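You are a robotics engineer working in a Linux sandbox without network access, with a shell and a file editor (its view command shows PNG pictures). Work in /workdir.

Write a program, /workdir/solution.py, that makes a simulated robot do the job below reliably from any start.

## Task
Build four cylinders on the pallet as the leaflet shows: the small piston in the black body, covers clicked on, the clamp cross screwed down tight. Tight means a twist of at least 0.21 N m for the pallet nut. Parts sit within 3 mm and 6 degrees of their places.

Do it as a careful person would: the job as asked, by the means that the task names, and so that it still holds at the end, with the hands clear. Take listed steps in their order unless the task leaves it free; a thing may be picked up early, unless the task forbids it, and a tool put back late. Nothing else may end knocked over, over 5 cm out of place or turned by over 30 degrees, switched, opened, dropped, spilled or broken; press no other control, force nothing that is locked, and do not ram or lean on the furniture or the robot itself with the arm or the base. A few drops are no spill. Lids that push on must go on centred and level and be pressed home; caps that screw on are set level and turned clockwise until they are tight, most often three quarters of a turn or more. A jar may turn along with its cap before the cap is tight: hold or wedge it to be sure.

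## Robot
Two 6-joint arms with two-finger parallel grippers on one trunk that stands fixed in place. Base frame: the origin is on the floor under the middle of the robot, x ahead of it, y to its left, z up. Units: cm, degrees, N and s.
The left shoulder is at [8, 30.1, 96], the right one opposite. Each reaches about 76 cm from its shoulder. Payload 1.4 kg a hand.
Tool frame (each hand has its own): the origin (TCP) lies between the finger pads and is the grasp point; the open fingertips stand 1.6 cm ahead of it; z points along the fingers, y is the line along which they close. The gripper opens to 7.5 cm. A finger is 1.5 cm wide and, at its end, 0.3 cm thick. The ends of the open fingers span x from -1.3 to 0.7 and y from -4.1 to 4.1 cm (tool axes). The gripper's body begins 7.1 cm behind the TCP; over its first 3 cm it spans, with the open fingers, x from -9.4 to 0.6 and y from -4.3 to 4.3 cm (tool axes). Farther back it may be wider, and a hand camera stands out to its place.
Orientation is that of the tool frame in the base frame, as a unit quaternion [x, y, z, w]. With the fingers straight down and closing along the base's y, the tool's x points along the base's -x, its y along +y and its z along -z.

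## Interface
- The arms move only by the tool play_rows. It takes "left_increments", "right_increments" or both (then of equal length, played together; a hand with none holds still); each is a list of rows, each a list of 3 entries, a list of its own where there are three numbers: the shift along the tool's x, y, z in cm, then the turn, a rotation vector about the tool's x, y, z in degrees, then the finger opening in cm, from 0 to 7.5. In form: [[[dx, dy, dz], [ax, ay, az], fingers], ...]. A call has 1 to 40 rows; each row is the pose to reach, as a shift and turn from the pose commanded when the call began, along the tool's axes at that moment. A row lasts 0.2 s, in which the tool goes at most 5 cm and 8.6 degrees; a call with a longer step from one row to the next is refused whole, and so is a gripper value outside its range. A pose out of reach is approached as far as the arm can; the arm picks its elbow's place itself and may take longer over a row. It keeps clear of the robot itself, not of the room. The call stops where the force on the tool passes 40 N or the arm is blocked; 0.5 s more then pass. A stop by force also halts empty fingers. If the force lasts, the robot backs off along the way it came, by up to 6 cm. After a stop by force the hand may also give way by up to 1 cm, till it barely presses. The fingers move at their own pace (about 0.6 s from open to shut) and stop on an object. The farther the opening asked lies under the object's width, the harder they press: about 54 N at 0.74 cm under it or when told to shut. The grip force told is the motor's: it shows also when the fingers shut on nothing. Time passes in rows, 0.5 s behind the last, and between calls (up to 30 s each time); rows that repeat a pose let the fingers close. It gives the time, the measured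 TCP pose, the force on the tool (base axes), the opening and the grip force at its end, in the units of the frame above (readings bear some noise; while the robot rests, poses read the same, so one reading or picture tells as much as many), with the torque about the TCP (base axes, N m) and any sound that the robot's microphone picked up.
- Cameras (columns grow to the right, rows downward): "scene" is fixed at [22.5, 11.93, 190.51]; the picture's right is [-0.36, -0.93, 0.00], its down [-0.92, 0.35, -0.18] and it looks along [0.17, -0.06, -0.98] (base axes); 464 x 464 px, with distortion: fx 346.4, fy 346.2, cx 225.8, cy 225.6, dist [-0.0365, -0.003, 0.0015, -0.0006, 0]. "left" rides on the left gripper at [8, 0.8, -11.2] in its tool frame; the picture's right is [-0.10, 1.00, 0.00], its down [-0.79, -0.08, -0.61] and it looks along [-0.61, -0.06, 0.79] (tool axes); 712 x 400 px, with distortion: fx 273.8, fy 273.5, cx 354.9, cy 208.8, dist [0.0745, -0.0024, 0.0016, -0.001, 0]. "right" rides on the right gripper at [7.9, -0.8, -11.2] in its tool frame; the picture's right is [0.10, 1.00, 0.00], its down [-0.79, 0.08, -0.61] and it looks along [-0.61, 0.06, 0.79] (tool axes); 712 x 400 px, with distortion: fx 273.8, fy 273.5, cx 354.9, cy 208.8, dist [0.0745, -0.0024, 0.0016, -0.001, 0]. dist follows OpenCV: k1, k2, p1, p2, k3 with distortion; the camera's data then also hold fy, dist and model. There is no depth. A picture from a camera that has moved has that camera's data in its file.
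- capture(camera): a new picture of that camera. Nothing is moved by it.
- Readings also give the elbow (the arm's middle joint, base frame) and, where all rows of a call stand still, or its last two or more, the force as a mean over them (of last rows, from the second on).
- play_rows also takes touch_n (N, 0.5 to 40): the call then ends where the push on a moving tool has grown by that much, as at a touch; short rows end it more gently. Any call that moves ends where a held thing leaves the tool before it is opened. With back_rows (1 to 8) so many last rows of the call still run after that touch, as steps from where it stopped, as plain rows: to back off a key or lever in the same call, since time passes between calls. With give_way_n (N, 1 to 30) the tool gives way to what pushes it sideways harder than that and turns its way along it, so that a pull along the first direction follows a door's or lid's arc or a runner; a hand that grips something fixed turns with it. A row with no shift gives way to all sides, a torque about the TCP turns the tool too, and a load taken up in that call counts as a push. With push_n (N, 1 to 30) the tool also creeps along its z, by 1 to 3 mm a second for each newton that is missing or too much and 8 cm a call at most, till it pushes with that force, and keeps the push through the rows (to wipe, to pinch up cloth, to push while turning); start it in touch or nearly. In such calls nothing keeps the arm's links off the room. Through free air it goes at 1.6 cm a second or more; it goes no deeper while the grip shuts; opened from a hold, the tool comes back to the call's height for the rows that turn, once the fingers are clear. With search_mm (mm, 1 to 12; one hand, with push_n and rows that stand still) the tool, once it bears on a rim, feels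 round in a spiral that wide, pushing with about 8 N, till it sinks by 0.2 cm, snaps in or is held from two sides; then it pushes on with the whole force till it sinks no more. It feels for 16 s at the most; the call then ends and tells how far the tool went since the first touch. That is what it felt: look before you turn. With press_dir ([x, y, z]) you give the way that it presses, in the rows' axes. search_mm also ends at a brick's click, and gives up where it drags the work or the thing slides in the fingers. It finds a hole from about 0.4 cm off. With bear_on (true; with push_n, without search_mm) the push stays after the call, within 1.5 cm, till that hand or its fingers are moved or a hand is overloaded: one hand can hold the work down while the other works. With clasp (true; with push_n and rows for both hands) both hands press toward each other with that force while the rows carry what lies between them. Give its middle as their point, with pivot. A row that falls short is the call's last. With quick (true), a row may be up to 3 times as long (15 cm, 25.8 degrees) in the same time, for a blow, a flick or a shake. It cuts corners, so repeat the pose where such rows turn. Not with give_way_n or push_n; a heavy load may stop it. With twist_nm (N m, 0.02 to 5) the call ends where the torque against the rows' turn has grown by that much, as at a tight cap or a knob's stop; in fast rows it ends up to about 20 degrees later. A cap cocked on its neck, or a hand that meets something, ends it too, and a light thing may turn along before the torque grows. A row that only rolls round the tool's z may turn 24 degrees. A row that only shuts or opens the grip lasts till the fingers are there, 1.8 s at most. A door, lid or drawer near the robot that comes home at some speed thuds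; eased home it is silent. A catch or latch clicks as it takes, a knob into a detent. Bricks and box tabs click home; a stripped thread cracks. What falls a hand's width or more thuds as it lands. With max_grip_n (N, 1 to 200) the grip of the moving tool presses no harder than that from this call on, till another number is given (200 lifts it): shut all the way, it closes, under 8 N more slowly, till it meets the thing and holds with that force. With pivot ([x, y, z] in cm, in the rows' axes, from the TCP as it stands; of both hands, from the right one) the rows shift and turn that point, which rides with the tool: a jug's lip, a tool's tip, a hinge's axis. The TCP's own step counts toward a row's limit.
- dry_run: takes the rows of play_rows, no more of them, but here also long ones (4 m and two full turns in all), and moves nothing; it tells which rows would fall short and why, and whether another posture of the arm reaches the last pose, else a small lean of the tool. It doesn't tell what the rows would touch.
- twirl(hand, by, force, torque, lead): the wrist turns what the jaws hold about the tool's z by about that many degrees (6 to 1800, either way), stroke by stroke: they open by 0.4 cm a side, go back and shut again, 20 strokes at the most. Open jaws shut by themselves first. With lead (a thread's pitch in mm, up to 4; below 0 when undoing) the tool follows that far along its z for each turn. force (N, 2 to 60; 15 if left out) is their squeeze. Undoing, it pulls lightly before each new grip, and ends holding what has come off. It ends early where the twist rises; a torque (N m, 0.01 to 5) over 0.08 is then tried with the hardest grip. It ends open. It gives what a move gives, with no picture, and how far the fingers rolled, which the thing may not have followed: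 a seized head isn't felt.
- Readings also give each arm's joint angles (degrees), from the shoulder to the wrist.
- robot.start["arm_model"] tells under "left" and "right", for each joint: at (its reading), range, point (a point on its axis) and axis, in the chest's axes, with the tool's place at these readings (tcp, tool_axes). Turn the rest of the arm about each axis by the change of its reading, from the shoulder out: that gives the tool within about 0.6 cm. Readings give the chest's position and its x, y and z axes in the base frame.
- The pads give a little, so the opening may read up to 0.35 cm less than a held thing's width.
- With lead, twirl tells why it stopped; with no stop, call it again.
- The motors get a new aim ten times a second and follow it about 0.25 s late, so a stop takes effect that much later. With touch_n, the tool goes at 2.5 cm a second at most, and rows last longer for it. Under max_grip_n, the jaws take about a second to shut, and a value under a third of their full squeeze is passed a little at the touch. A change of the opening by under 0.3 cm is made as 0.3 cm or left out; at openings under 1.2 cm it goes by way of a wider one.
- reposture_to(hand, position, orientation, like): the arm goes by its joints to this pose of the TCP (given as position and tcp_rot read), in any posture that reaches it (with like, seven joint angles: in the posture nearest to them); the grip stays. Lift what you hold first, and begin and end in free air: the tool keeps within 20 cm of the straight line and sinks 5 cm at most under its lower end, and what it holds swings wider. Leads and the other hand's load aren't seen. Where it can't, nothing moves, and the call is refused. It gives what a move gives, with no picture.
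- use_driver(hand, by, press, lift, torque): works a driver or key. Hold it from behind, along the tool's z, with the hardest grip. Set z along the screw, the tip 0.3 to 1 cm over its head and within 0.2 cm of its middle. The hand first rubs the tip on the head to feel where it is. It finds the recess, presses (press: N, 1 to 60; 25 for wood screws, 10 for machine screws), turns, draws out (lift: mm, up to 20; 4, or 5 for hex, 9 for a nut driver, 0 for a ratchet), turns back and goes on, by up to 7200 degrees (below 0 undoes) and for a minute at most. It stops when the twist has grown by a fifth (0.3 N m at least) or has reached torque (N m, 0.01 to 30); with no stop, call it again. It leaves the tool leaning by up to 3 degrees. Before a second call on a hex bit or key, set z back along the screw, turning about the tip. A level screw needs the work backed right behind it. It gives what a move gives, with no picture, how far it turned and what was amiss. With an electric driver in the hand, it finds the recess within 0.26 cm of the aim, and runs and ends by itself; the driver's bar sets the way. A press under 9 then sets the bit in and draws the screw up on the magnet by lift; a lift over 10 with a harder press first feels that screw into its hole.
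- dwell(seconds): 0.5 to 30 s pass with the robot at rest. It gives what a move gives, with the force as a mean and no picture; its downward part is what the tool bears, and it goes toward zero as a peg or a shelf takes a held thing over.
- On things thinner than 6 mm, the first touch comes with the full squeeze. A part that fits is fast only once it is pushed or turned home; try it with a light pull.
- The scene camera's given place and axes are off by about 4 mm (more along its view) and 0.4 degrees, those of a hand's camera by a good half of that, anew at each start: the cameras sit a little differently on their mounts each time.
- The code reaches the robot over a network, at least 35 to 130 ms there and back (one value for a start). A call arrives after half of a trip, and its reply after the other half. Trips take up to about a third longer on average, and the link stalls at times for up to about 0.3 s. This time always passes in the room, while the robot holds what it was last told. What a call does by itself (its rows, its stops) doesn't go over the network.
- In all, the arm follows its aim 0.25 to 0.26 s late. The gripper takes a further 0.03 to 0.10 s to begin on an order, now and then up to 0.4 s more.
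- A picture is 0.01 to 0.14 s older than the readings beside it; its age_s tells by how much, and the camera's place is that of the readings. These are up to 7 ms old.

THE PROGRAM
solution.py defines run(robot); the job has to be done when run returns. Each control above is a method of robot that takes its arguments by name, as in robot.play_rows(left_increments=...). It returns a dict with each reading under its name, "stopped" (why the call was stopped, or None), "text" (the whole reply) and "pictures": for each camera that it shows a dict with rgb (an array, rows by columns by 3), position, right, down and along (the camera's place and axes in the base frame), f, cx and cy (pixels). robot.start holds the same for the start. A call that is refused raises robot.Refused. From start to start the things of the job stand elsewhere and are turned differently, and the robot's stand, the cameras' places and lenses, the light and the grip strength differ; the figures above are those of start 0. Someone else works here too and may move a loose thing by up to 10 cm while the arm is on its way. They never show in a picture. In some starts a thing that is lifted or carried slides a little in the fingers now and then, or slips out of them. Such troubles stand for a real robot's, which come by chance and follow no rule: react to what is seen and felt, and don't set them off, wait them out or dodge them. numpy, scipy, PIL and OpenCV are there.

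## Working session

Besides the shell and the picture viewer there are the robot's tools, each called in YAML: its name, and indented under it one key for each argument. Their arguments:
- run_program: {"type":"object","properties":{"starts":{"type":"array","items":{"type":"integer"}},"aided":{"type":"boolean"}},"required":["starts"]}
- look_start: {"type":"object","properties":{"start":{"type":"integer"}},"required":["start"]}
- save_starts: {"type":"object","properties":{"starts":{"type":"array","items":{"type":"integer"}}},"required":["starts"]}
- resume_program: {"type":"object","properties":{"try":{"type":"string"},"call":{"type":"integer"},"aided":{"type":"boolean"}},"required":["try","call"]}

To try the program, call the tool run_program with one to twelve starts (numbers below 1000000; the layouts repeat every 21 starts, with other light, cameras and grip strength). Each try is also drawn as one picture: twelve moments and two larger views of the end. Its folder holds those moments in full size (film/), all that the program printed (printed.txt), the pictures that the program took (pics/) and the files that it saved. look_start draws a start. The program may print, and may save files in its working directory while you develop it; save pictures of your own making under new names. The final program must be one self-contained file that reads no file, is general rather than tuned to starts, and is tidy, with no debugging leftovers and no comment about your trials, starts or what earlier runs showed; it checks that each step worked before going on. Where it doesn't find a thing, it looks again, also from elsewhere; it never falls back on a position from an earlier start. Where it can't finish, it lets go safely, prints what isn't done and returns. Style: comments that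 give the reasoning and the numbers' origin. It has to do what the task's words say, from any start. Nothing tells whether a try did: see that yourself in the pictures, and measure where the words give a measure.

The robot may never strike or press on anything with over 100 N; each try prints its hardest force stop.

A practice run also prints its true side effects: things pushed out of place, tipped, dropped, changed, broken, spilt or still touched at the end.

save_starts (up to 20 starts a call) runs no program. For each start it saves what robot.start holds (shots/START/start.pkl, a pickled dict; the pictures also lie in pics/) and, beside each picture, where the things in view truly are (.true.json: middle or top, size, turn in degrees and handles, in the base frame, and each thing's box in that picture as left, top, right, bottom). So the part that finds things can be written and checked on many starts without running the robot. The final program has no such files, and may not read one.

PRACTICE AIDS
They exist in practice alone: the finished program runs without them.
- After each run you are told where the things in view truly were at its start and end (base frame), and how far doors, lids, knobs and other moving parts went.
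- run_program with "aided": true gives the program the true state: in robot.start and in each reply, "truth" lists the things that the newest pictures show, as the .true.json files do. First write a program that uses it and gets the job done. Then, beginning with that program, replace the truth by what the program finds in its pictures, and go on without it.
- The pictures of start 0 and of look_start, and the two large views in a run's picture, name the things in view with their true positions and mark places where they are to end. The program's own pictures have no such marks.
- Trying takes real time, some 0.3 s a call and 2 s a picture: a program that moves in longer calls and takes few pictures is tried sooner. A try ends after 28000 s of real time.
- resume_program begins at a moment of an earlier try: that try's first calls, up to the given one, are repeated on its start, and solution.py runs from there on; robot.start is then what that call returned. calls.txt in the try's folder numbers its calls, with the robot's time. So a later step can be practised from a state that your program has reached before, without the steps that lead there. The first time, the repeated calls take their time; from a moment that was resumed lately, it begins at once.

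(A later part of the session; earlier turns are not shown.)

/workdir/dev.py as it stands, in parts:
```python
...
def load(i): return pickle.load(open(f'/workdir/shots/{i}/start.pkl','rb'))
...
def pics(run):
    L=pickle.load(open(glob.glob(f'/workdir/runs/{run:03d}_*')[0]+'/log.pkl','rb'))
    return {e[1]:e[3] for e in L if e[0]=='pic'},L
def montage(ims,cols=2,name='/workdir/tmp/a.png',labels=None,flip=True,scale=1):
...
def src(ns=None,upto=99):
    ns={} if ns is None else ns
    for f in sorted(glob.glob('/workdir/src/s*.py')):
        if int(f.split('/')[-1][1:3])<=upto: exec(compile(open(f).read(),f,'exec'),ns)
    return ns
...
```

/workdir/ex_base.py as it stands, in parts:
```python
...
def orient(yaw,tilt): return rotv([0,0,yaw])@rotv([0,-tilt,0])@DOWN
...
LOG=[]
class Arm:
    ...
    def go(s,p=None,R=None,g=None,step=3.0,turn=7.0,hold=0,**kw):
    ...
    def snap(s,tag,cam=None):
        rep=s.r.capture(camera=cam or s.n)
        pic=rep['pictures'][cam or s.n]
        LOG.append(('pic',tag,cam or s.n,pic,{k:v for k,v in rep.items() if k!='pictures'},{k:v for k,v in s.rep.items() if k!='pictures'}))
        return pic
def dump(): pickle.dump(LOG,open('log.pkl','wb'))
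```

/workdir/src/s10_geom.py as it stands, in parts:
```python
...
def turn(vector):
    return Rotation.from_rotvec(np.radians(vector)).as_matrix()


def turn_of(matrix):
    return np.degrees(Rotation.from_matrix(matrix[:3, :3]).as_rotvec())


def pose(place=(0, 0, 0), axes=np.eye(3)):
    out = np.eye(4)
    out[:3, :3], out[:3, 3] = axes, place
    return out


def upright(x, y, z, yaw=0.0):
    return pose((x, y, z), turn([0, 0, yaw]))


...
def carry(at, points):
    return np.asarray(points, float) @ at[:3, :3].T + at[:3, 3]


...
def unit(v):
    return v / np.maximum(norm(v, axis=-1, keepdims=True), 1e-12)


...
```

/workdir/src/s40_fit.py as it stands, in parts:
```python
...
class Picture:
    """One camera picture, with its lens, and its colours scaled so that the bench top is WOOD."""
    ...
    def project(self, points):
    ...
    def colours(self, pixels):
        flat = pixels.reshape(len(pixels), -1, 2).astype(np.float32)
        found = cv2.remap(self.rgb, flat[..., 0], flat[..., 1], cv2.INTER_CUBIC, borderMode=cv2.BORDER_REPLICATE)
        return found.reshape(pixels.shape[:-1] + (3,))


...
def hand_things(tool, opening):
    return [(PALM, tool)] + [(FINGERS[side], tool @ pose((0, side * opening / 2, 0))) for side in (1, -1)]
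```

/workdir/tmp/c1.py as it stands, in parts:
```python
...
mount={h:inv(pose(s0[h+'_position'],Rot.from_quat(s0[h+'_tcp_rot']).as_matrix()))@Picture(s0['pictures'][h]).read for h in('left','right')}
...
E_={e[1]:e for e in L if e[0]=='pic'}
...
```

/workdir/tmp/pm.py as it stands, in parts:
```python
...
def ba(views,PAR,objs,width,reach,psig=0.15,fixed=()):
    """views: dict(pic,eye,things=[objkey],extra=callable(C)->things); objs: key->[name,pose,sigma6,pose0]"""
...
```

View /workdir/start0/pics/000_scene.png

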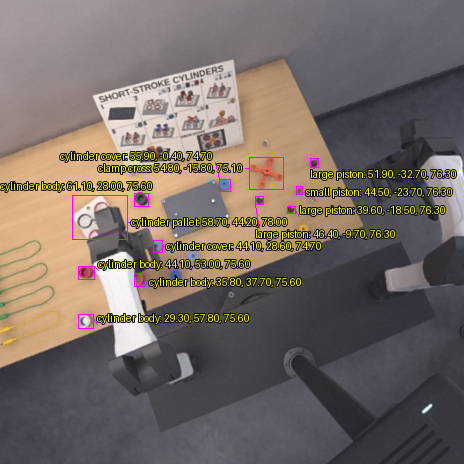

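```bash
cd /workdir; cat tmp/c1.py; cat tmp/c4.py; cat solution.py | tail -40; python -c "
from dev import *
P,L=pics(5); print(list(P)); 
ks=list(P)
montage([P[k]['rgb'] for k in ks if P[k]['rgb'].shape[0]==400][:8],2,labels=[k for k in ks if P[k]['rgb'].shape[0]==400][:8])
import pickle
PAR,objs,eyes=pickle.load(open('/workdir/tmp/c4.pkl','rb')); print({k:round(v,3) for k,v in PAR.items()})
"
```

```text
import sys; sys.path.insert(0,'/workdir')
from dev import *
globals().update(src())
import time
P,L=pics(5); T=truth(17); s0=load(17)
mount={h:inv(pose(s0[h+'_position'],Rot.from_quat(s0[h+'_tcp_rot']).as_matrix()))@Picture(s0['pictures'][h]).read for h in('left','right')}
W=[('pallet',upright(50,37.1,74,118)),('base',upright(46,6,74,-90)),('red body',upright(35,28.9,74)),('black body',upright(42.6,22.7,74)),('silver body',upright(23.6,28.1,74)),('red body',upright(56.8,20.9,74)),
 ('large piston',upright(58.8,13.6,74)),('small piston',upright(32.4,-9.7,74)),('large piston',upright(27,-9.5,74)),('large piston',upright(36,-14.5,74)),('cross',upright(42.6,-27.7,74,94)),
 ('cover',upright(32.1,18.7,74)),('cover',upright(28,41.7,74)),('cover',upright(58.3,-11,74)),('nut',upright(51.7,-17.6,74))]+[('spring',upright(x,y,74)) for x,y in((25.9,-15.4),(31.9,6),(43.6,-8.9),(49.3,-8.5))]
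E_={e[1]:e for e in L if e[0]=='pic'}
def dofit(tag,eye=None,search=30,loose=True):
    e=E_[tag]; h=e[2]; pic=Picture(e[3]); C=inv(pic.read if eye is None else eye)
    things=[(SHAPES[n],C@at) for n,at in W]
    tool=inv(mount[h]); w=e[5][h+'_gripper_width'] if tag!='f1' else 7.5
    lo={i:np.array([.04,.04,0,0,0,.4]) for i in range(len(W))}; lo[1]=np.array([.4,.4,0,0,0,.4])
    f=Fit(pic,things,hand_things(tool,w),tool,np.array([1,1,1,4,4,4.]),loose=lo if loose else None,search=search,reaches=(12,8,5,3,2) if search else (3,2),riders=[(SHAPES['table'],C@upright(0,0,74))])
    return f,pic,inv(f.motion@C),h
if __name__=='__main__':
    ims=[];tags=['b0','b5','b10','r0','r9','r12']
    for t in tags:
        t0=time.time(); f,pic,eye,h=dofit(t); print(t,f.share,f.count,f.state[:12].round(2),time.time()-t0,pic.gain)
        ims.append(drawfit(f))
    montage(ims,labels=tags)
exec(open('/workdir/tmp/c1.py').read().split("if __name__")[0]); exec(open('/workdir/tmp/pm.py').read())
W[1]=('base',upright(46.15,7,74,-90)); W[14]=('nut',upright(45.4,-14.7,74))
_,eyes=pickle.load(open('/workdir/tmp/c2.pkl','rb'))
objs={i:[n,at,np.array([.5,.5,0,0,0,.5] if i in(1,14) else [.01,.01,0,0,0,.2]),at] for i,(n,at) in enumerate(W)}
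views=[]
for t in eyes:
    e=E_[t]; tool=inv(mount[e[2]])
    views.append(dict(tag=t,pic=Picture(e[3]),eye=eyes[t],things=list(objs),extra=lambda C,tool=tool:hand_things(tool,7.5)+[(SHAPES['table'],C@upright(0,0,74))]))
for reach,width in((12,5),(10,4),(8,3),(6,2),(5,1.5),(4,1),(3,.8),(3,.7),(2,.6)):
    sd=ba(views,PAR,objs,width,reach,psig=0.05,fixed=('px','py','rc','cbc','bc','tc','ptc') if reach>4 else ()); print(reach,np.round([v['share'] for v in views],2).tolist())
print('  '.join('%s=%.3f(%.0f)'%(k,PAR[k],1000*sd[k]) for k in sd))
print([(o[0],o[1][:2,3].round(2).tolist(),round(float(yaw_of(o[1])),1)) for o in objs.values()])
pickle.dump((PAR,objs,{v['tag']:v['eye'] for v in views}),open('/workdir/tmp/c4.pkl','wb'))
            print('UNREACH',p,joints(s.side,p,R).round(1)); return None
        t0=time.time()
        rep=s.r.play_rows(**{s.n+'_increments':s.rows(p,R,g,step,turn,hold)},**kw)
        s.take(rep); s.cp,s.cR,s.g=p.copy(),R.copy(),g
        print('%s t=%.1f cmd'%(s.n,rep['t']),p.round(2),'err',(s.p-p).round(2),vec(s.R@R.T).round(2),'F',rep[s.n+'_contact_force'],'w',rep[s.n+'_gripper_width'],rep[s.n+'_grasp_force'],'stop',rep['stopped'],'real %.1f'%(time.time()-t0))
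        extra=[l for l in rep['text'].split('\n') if not l.startswith(('left_','right_','t:','chest','left joints','right joints'))]
        if extra: print('    ',extra)
        if rep['stopped'] or 'out of reach' in rep['text']: s.cp,s.cR=s.p.copy(),s.R.copy()
        LOG.append(('go',s.n,p,R,{k:v for k,v in rep.items() if k!='pictures'}))
        return rep
    def snap(s,tag,cam=None):
        rep=s.r.capture(camera=cam or s.n)
        pic=rep['pictures'][cam or s.n]
        LOG.append(('pic',tag,cam or s.n,pic,{k:v for k,v in rep.items() if k!='pictures'},{k:v for k,v in s.rep.items() if k!='pictures'}))
        return pic
def dump(): pickle.dump(LOG,open('log.pkl','wb'))
def run(robot):
    L=Arm(robot,'left'); Rr=Arm(robot,'right')
    # fingers at several openings, in front of the plain table
    L.go([45,30,95],orient(0,10),hold=2)
    # base plate and pallet from many postures
    for i,(p,yaw,tilt) in enumerate([([50,37,90],0,0),([52,37,87],0,15),([52,37,86],0,35),([52,37,86],40,35),([52,37,86],-40,35),([50,37,86],-80,20),([50,37,86],80,20),([50,37,90],0,10),
            ([46,6,90],-30,5),([46,6,84],-30,10),([48,6,80],-30,25),([50,6,81],-30,40),([48,6,82],10,25),([46,6,82],-70,25),([46,6,84],-30,10)]):
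        L.go(p,orient(yaw,tilt),hold=2); L.snap('b%d'%i)
    for g in (5,3,1.5,0):
        L.go(g=g,hold=4); L.snap('g%.1f'%g); print(L.rep['left_gripper_width'])
    L.go(g=7.5,hold=4)
    # close, low views
    L.go([46,24,88],orient(0,30))
    L.go([50,22,79.5],orient(-10,35),hold=2); L.snap('black')
    L.go([50,22,88],orient(-10,35))
    L.go([35,35,95],orient(0,0))
    Rr.go([40,-28,90],orient(0,10),hold=2)
    for i,(p,yaw,tilt) in enumerate([([47,-27.7,79],0,0),([48,-27.7,79],0,20),([50,-27.7,79],0,40),([50,-27.7,86],20,20),([49,-12,86],30,20),([49,-12,80],30,10),([52,-11,79.5],30,35),([52,-11,86],30,35),([46,6,86],40,15),([48,6,81],40,30),([44,-10,86],20,10),([42,-9,81],10,10),([41,-9,83],0,30),([40,-25,90],0,10)]):
        Rr.go(p,orient(yaw,tilt),hold=2); Rr.snap('r%d'%i)
    # the left fingers seen by the right camera
    L.go([42,8,95],orient(0,0),hold=2)
    Rr.go([42,-3,92],orient(90,40),hold=2); Rr.snap('f0')
    L.go([42,8,95],orient(-90,0),hold=2); Rr.snap('f1')
    dump()
['b0', 'b1', 'b2', 'b3', 'b4', 'b5', 'b6', 'b7', 'b8', 'b9', 'b10', 'b11', 'b12', 'b13', 'b14', 'g5.0', 'g3.0', 'g1.5', 'g0.0', 'black', 'r0', 'r1', 'r2', 'r3', 'r4', 'r5', 'r6', 'r7', 'r8', 'r9', 'r10', 'r11', 'r12', 'r13', 'f0', 'f1']
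{'bx': np.float64(10.001), 'by': np.float64(7.198), 'bt': np.float64(0.936), 'pin': np.float64(6.605), 'pr0': np.float64(0.588), 'pr1': np.float64(0.388), 'ph': np.float64(1.526), 'pc': np.float64(0.152), 'pcz': np.float64(0.268), 'sx': np.float64(9.196), 'sy': np.float64(6.401), 'sr': np.float64(0.382), 'sh': np.float64(0.221), 'px': np.float64(7.918), 'py': np.float64(6.2), 'deck': np.float64(0.747), 'pitch': np.float64(3.408), 'ro': np.float64(2.436), 'ri': np.float64(2.067), 'rh': np.float64(0.754), 'rc': np.float64(0.121), 'h0': np.float64(0.628), 'h1': np.float64(0.421), 'tr': np.float64(0.8), 'th': np.float64(4.899), 'sr2': np.float64(0.397), 'top': np.float64(8.042), 'tc': np.float64(0.106), 'tcz': np.float64(0.292), 'br': np.float64(1.969), 'bh': np.float64(3.112), 'cb': np.float64(1.591), 'cbc': np.float64(0.01), 'cbz': np.float64(2.673), 'bore': np.float64(1.28), 'bore_s': np.float64(0.986), 'bc': np.float64(0.179), 'lr': np.float64(1.234), 'lh': np.float64(0.654), 'smr': np.float64(0.944), 'smh': np.float64(0.136), 'rod': np.float64(0.488), 'pt': np.float64(4.543), 'ptc': np.float64(0.133), 'spr': np.float64(0.798), 'sph': np.float64(1.399), 'cr': np.float64(1.959), 'ch': np.float64(1.313), 'cz': np.float64(0.469), 'plug': np.float64(1.513), 'chole': np.float64(0.508), 'hub': np.float64(1.301), 'hubh': np.float64(2.132), 'hubi': np.float64(0.454), 'eo': np.float64(1.303), 'ei': np.float64(0.758), 'eh': np.float64(0.518), 'arm': np.float64(0.611), 'ah': np.float64(0.515), 'nr': np.float64(1.573), 'nh': np.float64(2.544), 'nz': np.float64(1.407), 'nn': np.float64(0.731), 'nc': np.float64(0.979), 'ncz': np.float64(0.275), 'ni': np.float64(0.422)}
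```

View /workdir/tmp/a.png

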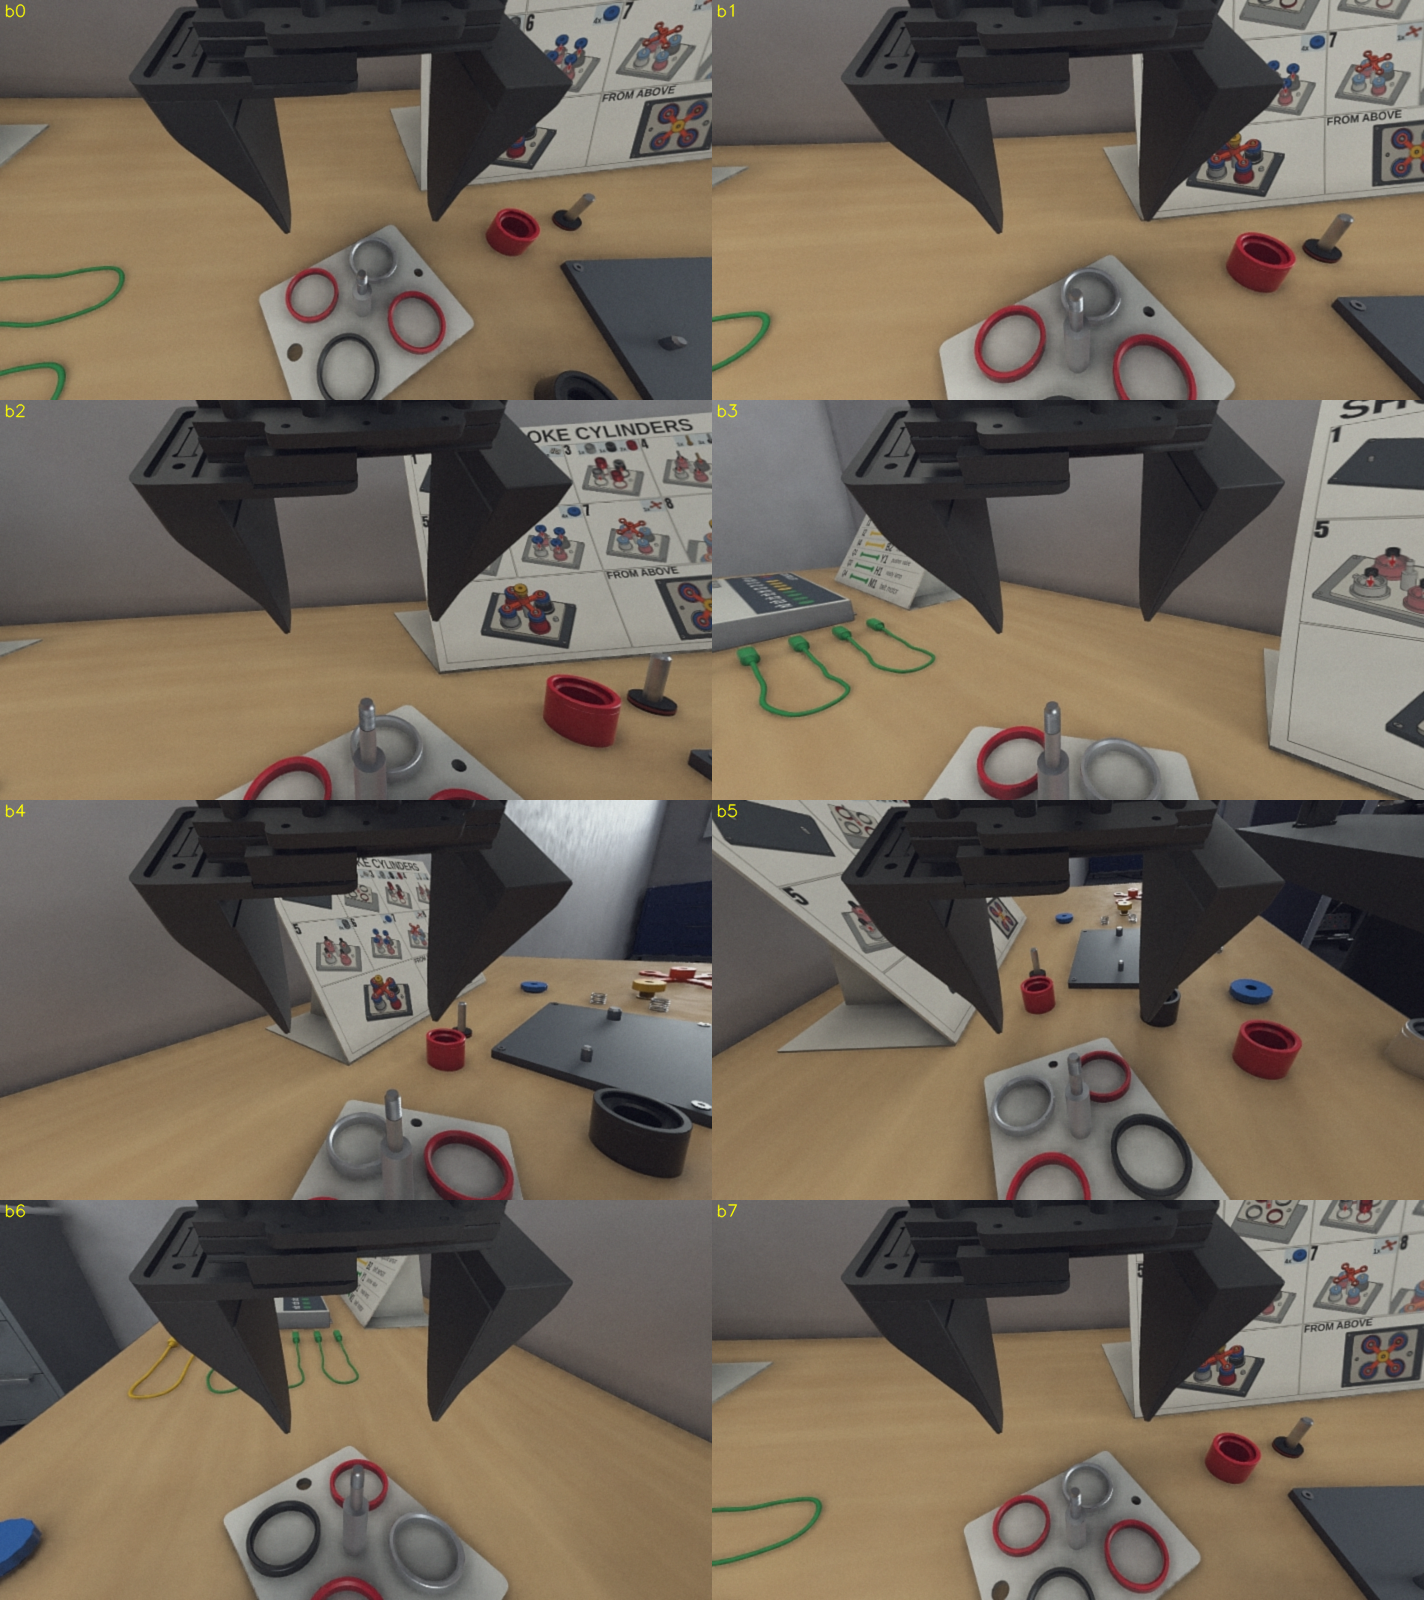

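```bash
cd /workdir; cat > tmp/m1.py <<'E'
import sys; sys.path.insert(0,'/workdir')
from dev import *
globals().update(src())
np.set_printoptions(suppress=True,linewidth=200,precision=2)
ims=[]
for h in('left','right'):
    M=[]
    for i in range(40):
        s0=load(i)
        m=inv(pose(s0[h+'_position'],Rot.from_quat(s0[h+'_tcp_rot']).as_matrix()))@Picture(s0['pictures'][h]).read
        M.append(np.r_[m[:3,3],turn_of(m)])
        if i<6:
            p=Picture(s0['pictures'][h]); im=cv2.resize(p.raw[150:260,260:450],None,fx=3.5,fy=3.5,interpolation=cv2.INTER_CUBIC)
            for y in(-3.75,3.75):
                for x,z in((.7,1.6),(-.8,1.6),(.7,0),(-1.3,0)):
                    uv=(p.project(carry(inv(m),[x,y,z]))-[260,150]+.5)*3.5-.5
                    cv2.circle(im,tuple(np.rint(uv).astype(int)),2,(0,255,0),-1)
            ims.append(im)
    M=np.array(M); print(h,M.mean(0),M.std(0))
montage(ims,3)
P,L=pics(5)
montage([(255*(P[k]['rgb']/255.)**.6).astype(np.uint8) for k in('f0','f1','g3.0','g0.0')],2,name='/workdir/tmp/b.png')
E
python tmp/m1.py
```

```text
left [  7.98   0.76 -11.29 -28.45 -31.39  91.76] [0.08 0.08 0.03 0.08 0.06 0.06]
right [  7.95  -0.78 -11.15 -30.56 -27.75  81.09] [0.02 0.02 0.02 0.07 0.07 0.07]
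```

View /workdir/tmp/a.png

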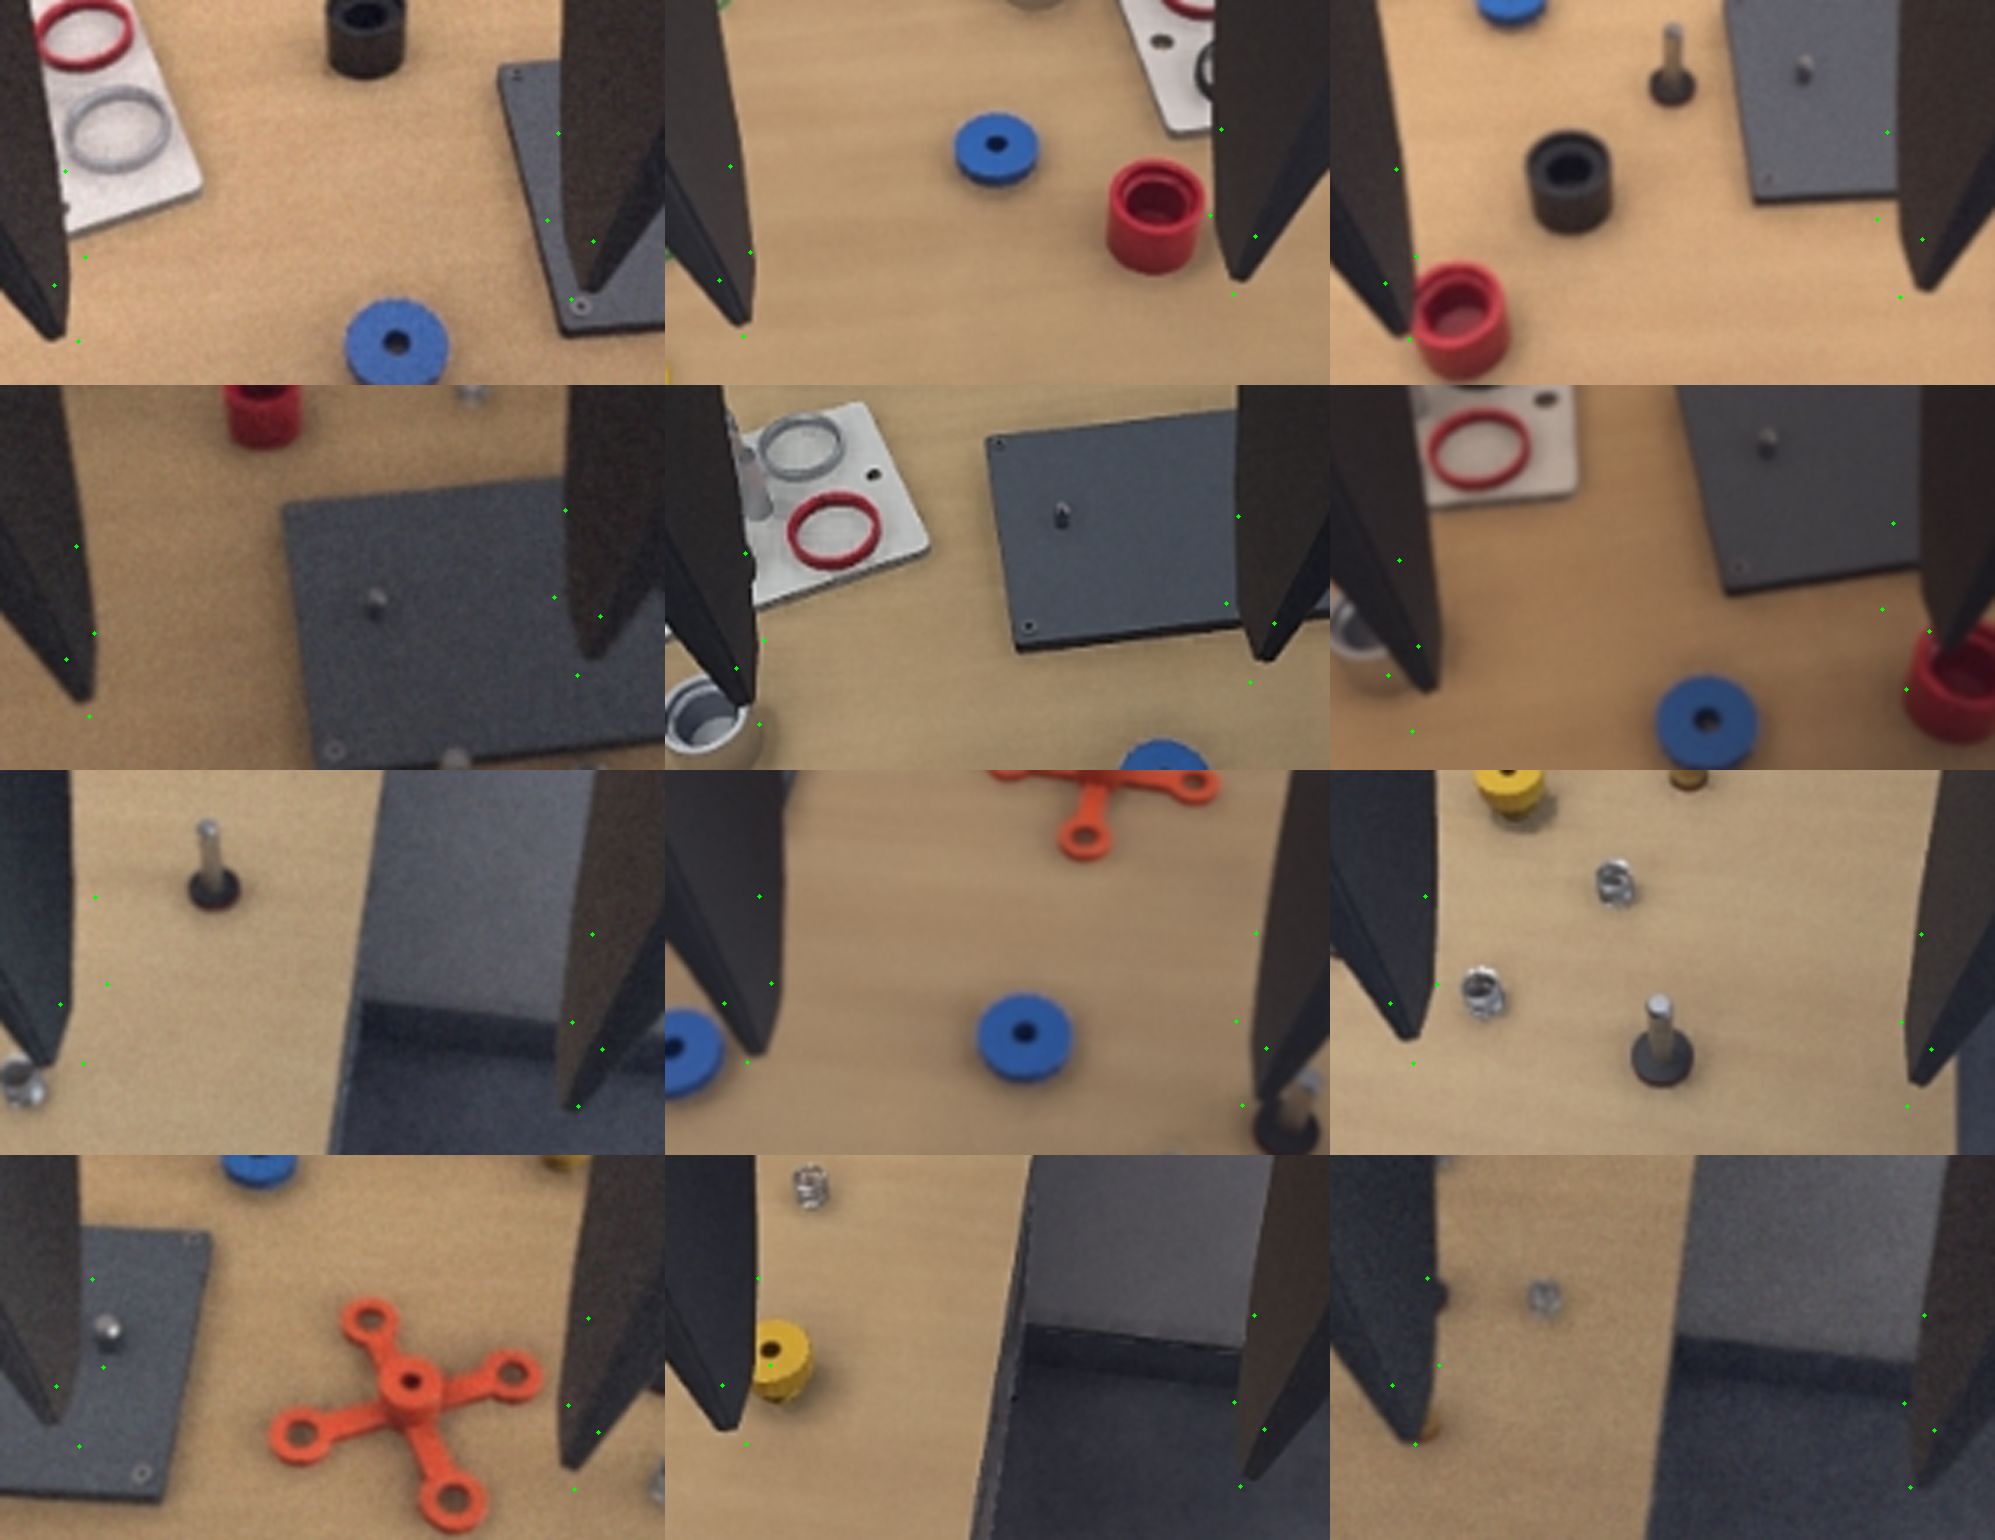

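View /workdir/tmp/b.png

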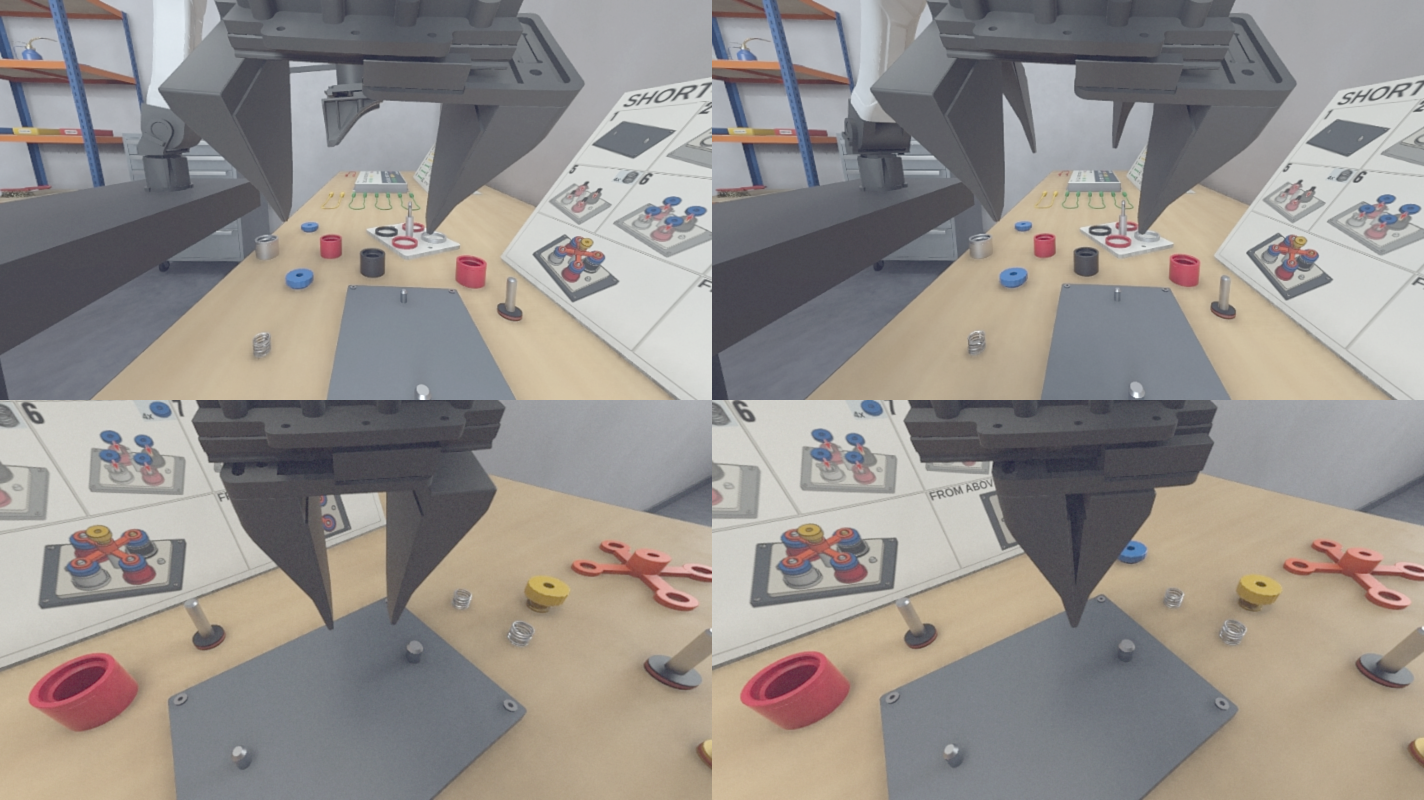

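```bash
cd /workdir; cat > tmp/m2.py <<'E'
import sys; sys.path.insert(0,'/workdir')
from dev import *
globals().update(src())
from scipy.optimize import least_squares
np.set_printoptions(suppress=True,linewidth=200,precision=2)
# outline of one finger as a polyline: outer near edge down to the tip, along the tip, up the inner far edge
X0=np.array([[.7,2.5,-5],[.7,1.55,-3],[.7,.75,-1],[.7,.22,1.3],[.7,0,1.3],[-.8,0,1.3],[-1.6,.05,-.5],[-2.7,.12,-2.2],[-4.2,.2,-3.8]])
SIG=np.array([[.001,.3,.001],[.001,.3,.001],[.001,.3,.3],[.001,.2,.3],[.2,.001,.3],[.3,.05,.3],[.3,.05,.001],[.3,.05,.001],[.3,.05,.001]])
views=[]
for h in('left','right'):
    for i in range(40):
        s0=load(i); p=Picture(s0['pictures'][h])
        m=inv(pose(s0[h+'_position'],Rot.from_quat(s0[h+'_tcp_rot']).as_matrix()))@p.read
        views.append(dict(p=p,C=inv(m),d=np.zeros(6),w=s0[h+'_gripper_width'],grey=p.rgb.mean(2)))
def samples(X):
    out=[];al=[]
    for k,(a,b) in enumerate(zip(X[:-1],X[1:])):
        n=[8,8,10,1,6,7,7,7][k]; t=(np.arange(n)[:,None]+.5)/n; out.append(a+t*(b-a)); al.append(np.tile(b-a,(n,1)))
    return np.vstack(out),unit(np.vstack(al))
def pix(v,X,d):
    S,A=samples(X); C=v['C']@pose(d[:3],turn(d[3:])); U=[];N=[]
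    for s in(1,-1):
        P=(S+[0,v['w']/2,0])*[1,s,1]; u=v['p'].project(carry(C,P)); w=v['p'].project(carry(C,P+.01*A*[1,s,1]))-u
        U.append(u); N.append(unit(np.c_[-w[:,1],w[:,0]])*s)
    return np.vstack(U),np.vstack(N)
X=X0.copy()
for it,reach in enumerate((14,10,6,4,3,2,2)):
    H=np.diag(np.r_[1/SIG.ravel()**2,np.tile([1/.3**2]*3+[1/.5**2]*3,len(views))]); g=-np.diag(H)*np.r_[(X-X0).ravel(),np.concatenate([v['d'] for v in views])]; rs=[]
    for vi,v in enumerate(views):
        U,N=pix(v,X,v['d']); st=np.arange(-reach,reach+.1,.25)
        prof=v['p'].colours(U[:,None]+st[:,None]*N[:,None]).mean(2); sl=(prof[:,4:]-prof[:,:-4])
        if it==0 and vi==0: sg=np.sign(sl.sum()); print(sg)
        sl=sl*sg; sl=sl*(prof[:,:-4] if sg>0 else prof[:,4:]).__lt__(110); j=sl.argmax(1); r=st[2:-2][j]; s=sl.max(1); w=(s>8)/(1+(r/(reach*.4))**2)*4
        J=np.zeros((len(U),33))
        for k in range(27): e=np.zeros(27); e[k]=1e-3; J[:,k]=((pix(v,X+e.reshape(9,3),v['d'])[0]-U)*N).sum(1)*1e3
        for k in range(6): J[:,27+k]=((pix(v,X,v['d']+1e-3*np.eye(6)[k])[0]-U)*N).sum(1)*1e3
        ix=np.r_[np.arange(27),27+6*vi+np.arange(6)]; H[np.ix_(ix,ix)]+=J.T@(J*w[:,None]); g[ix]+=J.T@(w*r); rs.append(np.where(s>8,r,np.nan))
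    x=np.linalg.solve(H,g); X+=x[:27].reshape(9,3)
    for vi,v in enumerate(views): v['d']+=x[27+6*vi:33+6*vi]
    print(reach,np.nanmedian(abs(np.array(rs))))
print(X); D=np.array([v['d'] for v in views]); print(D[:40].mean(0),D[40:].mean(0),D.std(0)); print(np.nanmedian(rs,0))
print(D[17],D[57])
ims=[]
for v in views[:3]+views[40:43]:
    im=cv2.resize(v['p'].raw[150:330,220:500],None,fx=2.4,fy=2.4,interpolation=cv2.INTER_CUBIC)
    for uv in pix(v,X,v['d'])[0]: cv2.circle(im,tuple(np.rint((uv-[220,150]+.5)*2.4-.5).astype(int)),1,(0,255,0),-1)
    ims.append(im)
montage(ims,3)
E
time python tmp/m2.py
```

```text
1.0
14 3.0
10 0.25
6 0.25
4 0.25
3 0.0
2 0.0
2 0.0
[[ 0.7   2.13 -5.  ]
 [ 0.7   1.29 -3.  ]
 [ 0.7   0.68 -1.54]
 [ 0.7   0.22  1.02]
 [ 0.72 -0.    1.22]
 [-0.35 -0.06  1.13]
 [-1.87 -0.04 -0.5 ]
 [-3.38  0.07 -2.2 ]
 [-4.83  0.16 -3.8 ]]
[ 0.1  -0.02  0.05  0.02  0.03  0.  ] [ 0.   -0.05  0.2   0.17 -0.01  0.15] [0.22 0.15 0.25 0.16 0.14 0.19]
[ 0.    0.    0.    0.    0.    0.    0.    0.    0.    0.    0.    0.    0.    0.    0.    0.    0.    0.    0.    0.    0.    0.    0.    0.    0.    0.    0.25 -1.25  0.25  0.25  0.    0.   -0.25
  0.    0.    0.    0.    0.    0.    0.    0.    0.    0.    0.    0.    0.    0.    0.    0.    0.    0.    0.    0.    0.    0.    0.    0.    0.    0.    0.    0.    0.    0.    0.    0.    0.
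  0.    0.    0.    0.    0.    0.    0.    0.    0.    0.    0.    0.    0.    0.    0.25 -1.25  0.25  0.25  0.    0.   -0.25  0.    0.    0.    0.    0.    0.    0.    0.    0.    0.    0.    0.
  0.    0.    0.    0.    0.    0.    0.    0.    0.  ]
[ 0.24 -0.13  0.01  0.01  0.06  0.21] [-0.03  0.    0.42  0.25  0.16  0.18]
real	0m7.150s
user	0m6.809s
sys	0m0.501s
```

View /workdir/tmp/a.png

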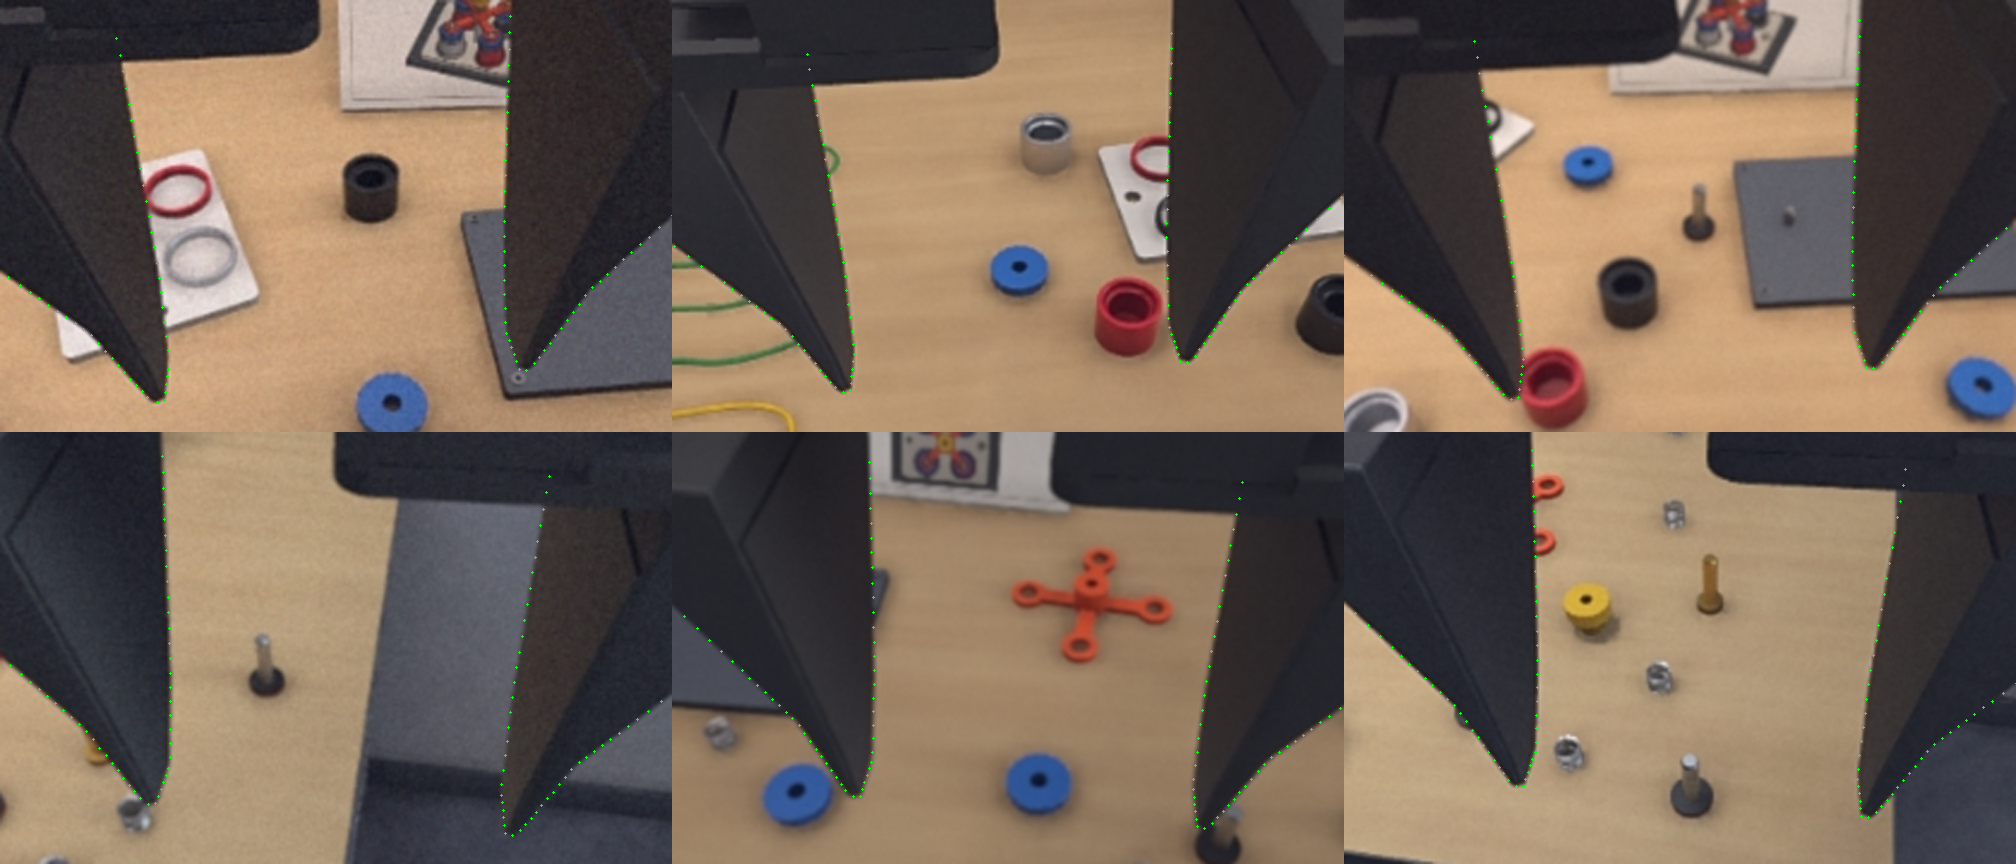

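```bash
cd /workdir; cat > tmp/c6.py <<'E'
exec(open('/workdir/tmp/c1.py').read().split("if __name__")[0]); exec(open('/workdir/tmp/pm.py').read())
G=float(sys.argv[1])
PAR,objs,eyes=pickle.load(open('/workdir/tmp/c4.pkl','rb'))
views=[]
for t in eyes:
    e=E_[t]; tool=inv(mount[e[2]]); pic=Picture(e[3])
    lin=cv2.GaussianBlur(((pic.raw*pic.gain/128.)**G).astype(np.float32),(0,0),0.6)*128/G*1.3
    pic.rgb=lin
    views.append(dict(tag=t,pic=pic,eye=eyes[t],things=list(objs),extra=lambda C,tool=tool:hand_things(tool,7.5)+[(SHAPES['table'],C@upright(0,0,74))]))
for reach,width in((3,.8),(2,.6),(2,.6)):
    sd=ba(views,PAR,objs,width,reach,psig=0.05)
r=np.concatenate([v['res'][1][v['res'][0].signed] for v in views]); print(G,'median',np.median(abs(r)),np.mean([v['share'] for v in views]))
print('  '.join('%s=%.3f'%(k,PAR[k]) for k in sd))
E
python tmp/c6.py 1 & python tmp/c6.py 2.2; wait;  python tmp/c6.py 1.6
```

```text
2.2 median 0.1273654986327319 0.9001994011059692
bx=10.006  by=7.203  bt=0.960  pin=6.607  pr0=0.592  pr1=0.394  ph=1.515  pc=0.162  pcz=0.291  sx=9.198  sy=6.400  sr=0.378  sh=0.217  px=7.911  py=6.193  deck=0.753  pitch=3.407  ro=2.446  ri=2.057  rh=0.768  rc=0.122  h0=0.646  h1=0.444  tr=0.800  th=4.913  sr2=0.400  top=8.055  tc=0.105  tcz=0.307  br=1.979  bh=3.130  cb=1.608  cbc=0.022  cbz=2.683  bore=1.296  bore_s=0.992  bc=0.188  lr=1.247  lh=0.683  smr=0.935  smh=0.133  rod=0.493  pt=4.555  ptc=0.132  spr=0.805  sph=1.419  cr=1.976  ch=1.344  cz=0.489  plug=1.526  chole=0.535  hub=1.288  hubh=2.166  hubi=0.463  eo=1.285  ei=0.733  eh=0.567  arm=0.580  ah=0.552  nr=1.568  nh=2.566  nz=1.406  nn=0.744  nc=0.979  ncz=0.319  ni=0.433
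1.0 median 0.13341111645277676 0.9240482157455164
bx=10.001  by=7.198  bt=0.937  pin=6.605  pr0=0.589  pr1=0.388  ph=1.524  pc=0.151  pcz=0.262  sx=9.196  sy=6.401  sr=0.382  sh=0.221  px=7.918  py=6.201  deck=0.747  pitch=3.408  ro=2.437  ri=2.067  rh=0.753  rc=0.120  h0=0.628  h1=0.421  tr=0.800  th=4.900  sr2=0.397  top=8.043  tc=0.107  tcz=0.300  br=1.968  bh=3.113  cb=1.590  cbc=0.010  cbz=2.674  bore=1.284  bore_s=0.981  bc=0.184  lr=1.234  lh=0.654  smr=0.945  smh=0.148  rod=0.487  pt=4.545  ptc=0.135  spr=0.801  sph=1.400  cr=1.960  ch=1.313  cz=0.467  plug=1.513  chole=0.508  hub=1.301  hubh=2.131  hubi=0.454  eo=1.303  ei=0.762  eh=0.518  arm=0.611  ah=0.514  nr=1.574  nh=2.545  nz=1.409  nn=0.731  nc=0.975  ncz=0.276  ni=0.422
1.6 median 0.12511154772084682 0.9193692479296606
bx=10.003  by=7.200  bt=0.949  pin=6.605  pr0=0.590  pr1=0.391  ph=1.520  pc=0.157  pcz=0.277  sx=9.197  sy=6.401  sr=0.380  sh=0.219  px=7.915  py=6.197  deck=0.751  pitch=3.408  ro=2.442  ri=2.062  rh=0.762  rc=0.120  h0=0.638  h1=0.434  tr=0.800  th=4.908  sr2=0.398  top=8.051  tc=0.106  tcz=0.305  br=1.975  bh=3.122  cb=1.598  cbc=0.018  cbz=2.677  bore=1.290  bore_s=0.987  bc=0.189  lr=1.240  lh=0.669  smr=0.945  smh=0.144  rod=0.491  pt=4.550  ptc=0.132  spr=0.803  sph=1.407  cr=1.968  ch=1.329  cz=0.479  plug=1.522  chole=0.522  hub=1.294  hubh=2.148  hubi=0.457  eo=1.294  ei=0.730  eh=0.541  arm=0.596  ah=0.528  nr=1.575  nh=2.551  nz=1.406  nn=0.748  nc=0.988  ncz=0.310  ni=0.428
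```

```bash
cd /workdir; cat ex_base.py > solution.py; cat >> solution.py <<'E'
def run(robot):
    import os
    T0=time.time(); print('start',time.strftime('%H:%M:%S'),os.getcwd())
    LOG.append(('start',robot.start))
    A={h:Arm(robot,h) for h in('left','right')}
    for h,a in A.items():
        s=a.side
        for i,(al,rho,z,roll,tilt) in enumerate([(-38,41,95,0,5),(-25,47,92,-25,15),(-48,32,95,25,-8),(-15,27,95,0,-12),(22,31,95,10,-5),(3,45,95,0,12)]):
            p=np.array([6+rho*np.cos(np.radians(al)),s*(30+rho*np.sin(np.radians(al))),z])
            if a.go(p,orient(s*(al+roll),tilt),step=4.5,turn=8.4,hold=1): a.snap(h[0]+str(i))
        if h=='left':
            tgt=np.array([50,10,88.]); R=orient(-25,30); a.go(tgt,R,step=4.5,turn=8.4)
            a.go(hold=1)
            print('servo')
            for k in range(4): a.go(a.cp+(tgt-a.p))
            for ax in range(3):
                print('steps',ax)
                for sg in (1,1,1,1,-1,-1,-1,-1,-1,-1):
                    p0=a.p.copy(); a.go(a.cp+sg*0.07*np.eye(3)[ax]); print('   moved',(a.p-p0).round(2))
            print('descend')
            for k in range(4): a.go(a.cp-[0,0,.5],step=.25)
        a.go([28,s*40,98],orient(s*20,0),step=4.5,turn=8.4)
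    dump(); print('end',time.strftime('%H:%M:%S'),time.time()-T0)
E
```

```text
(no output)
```

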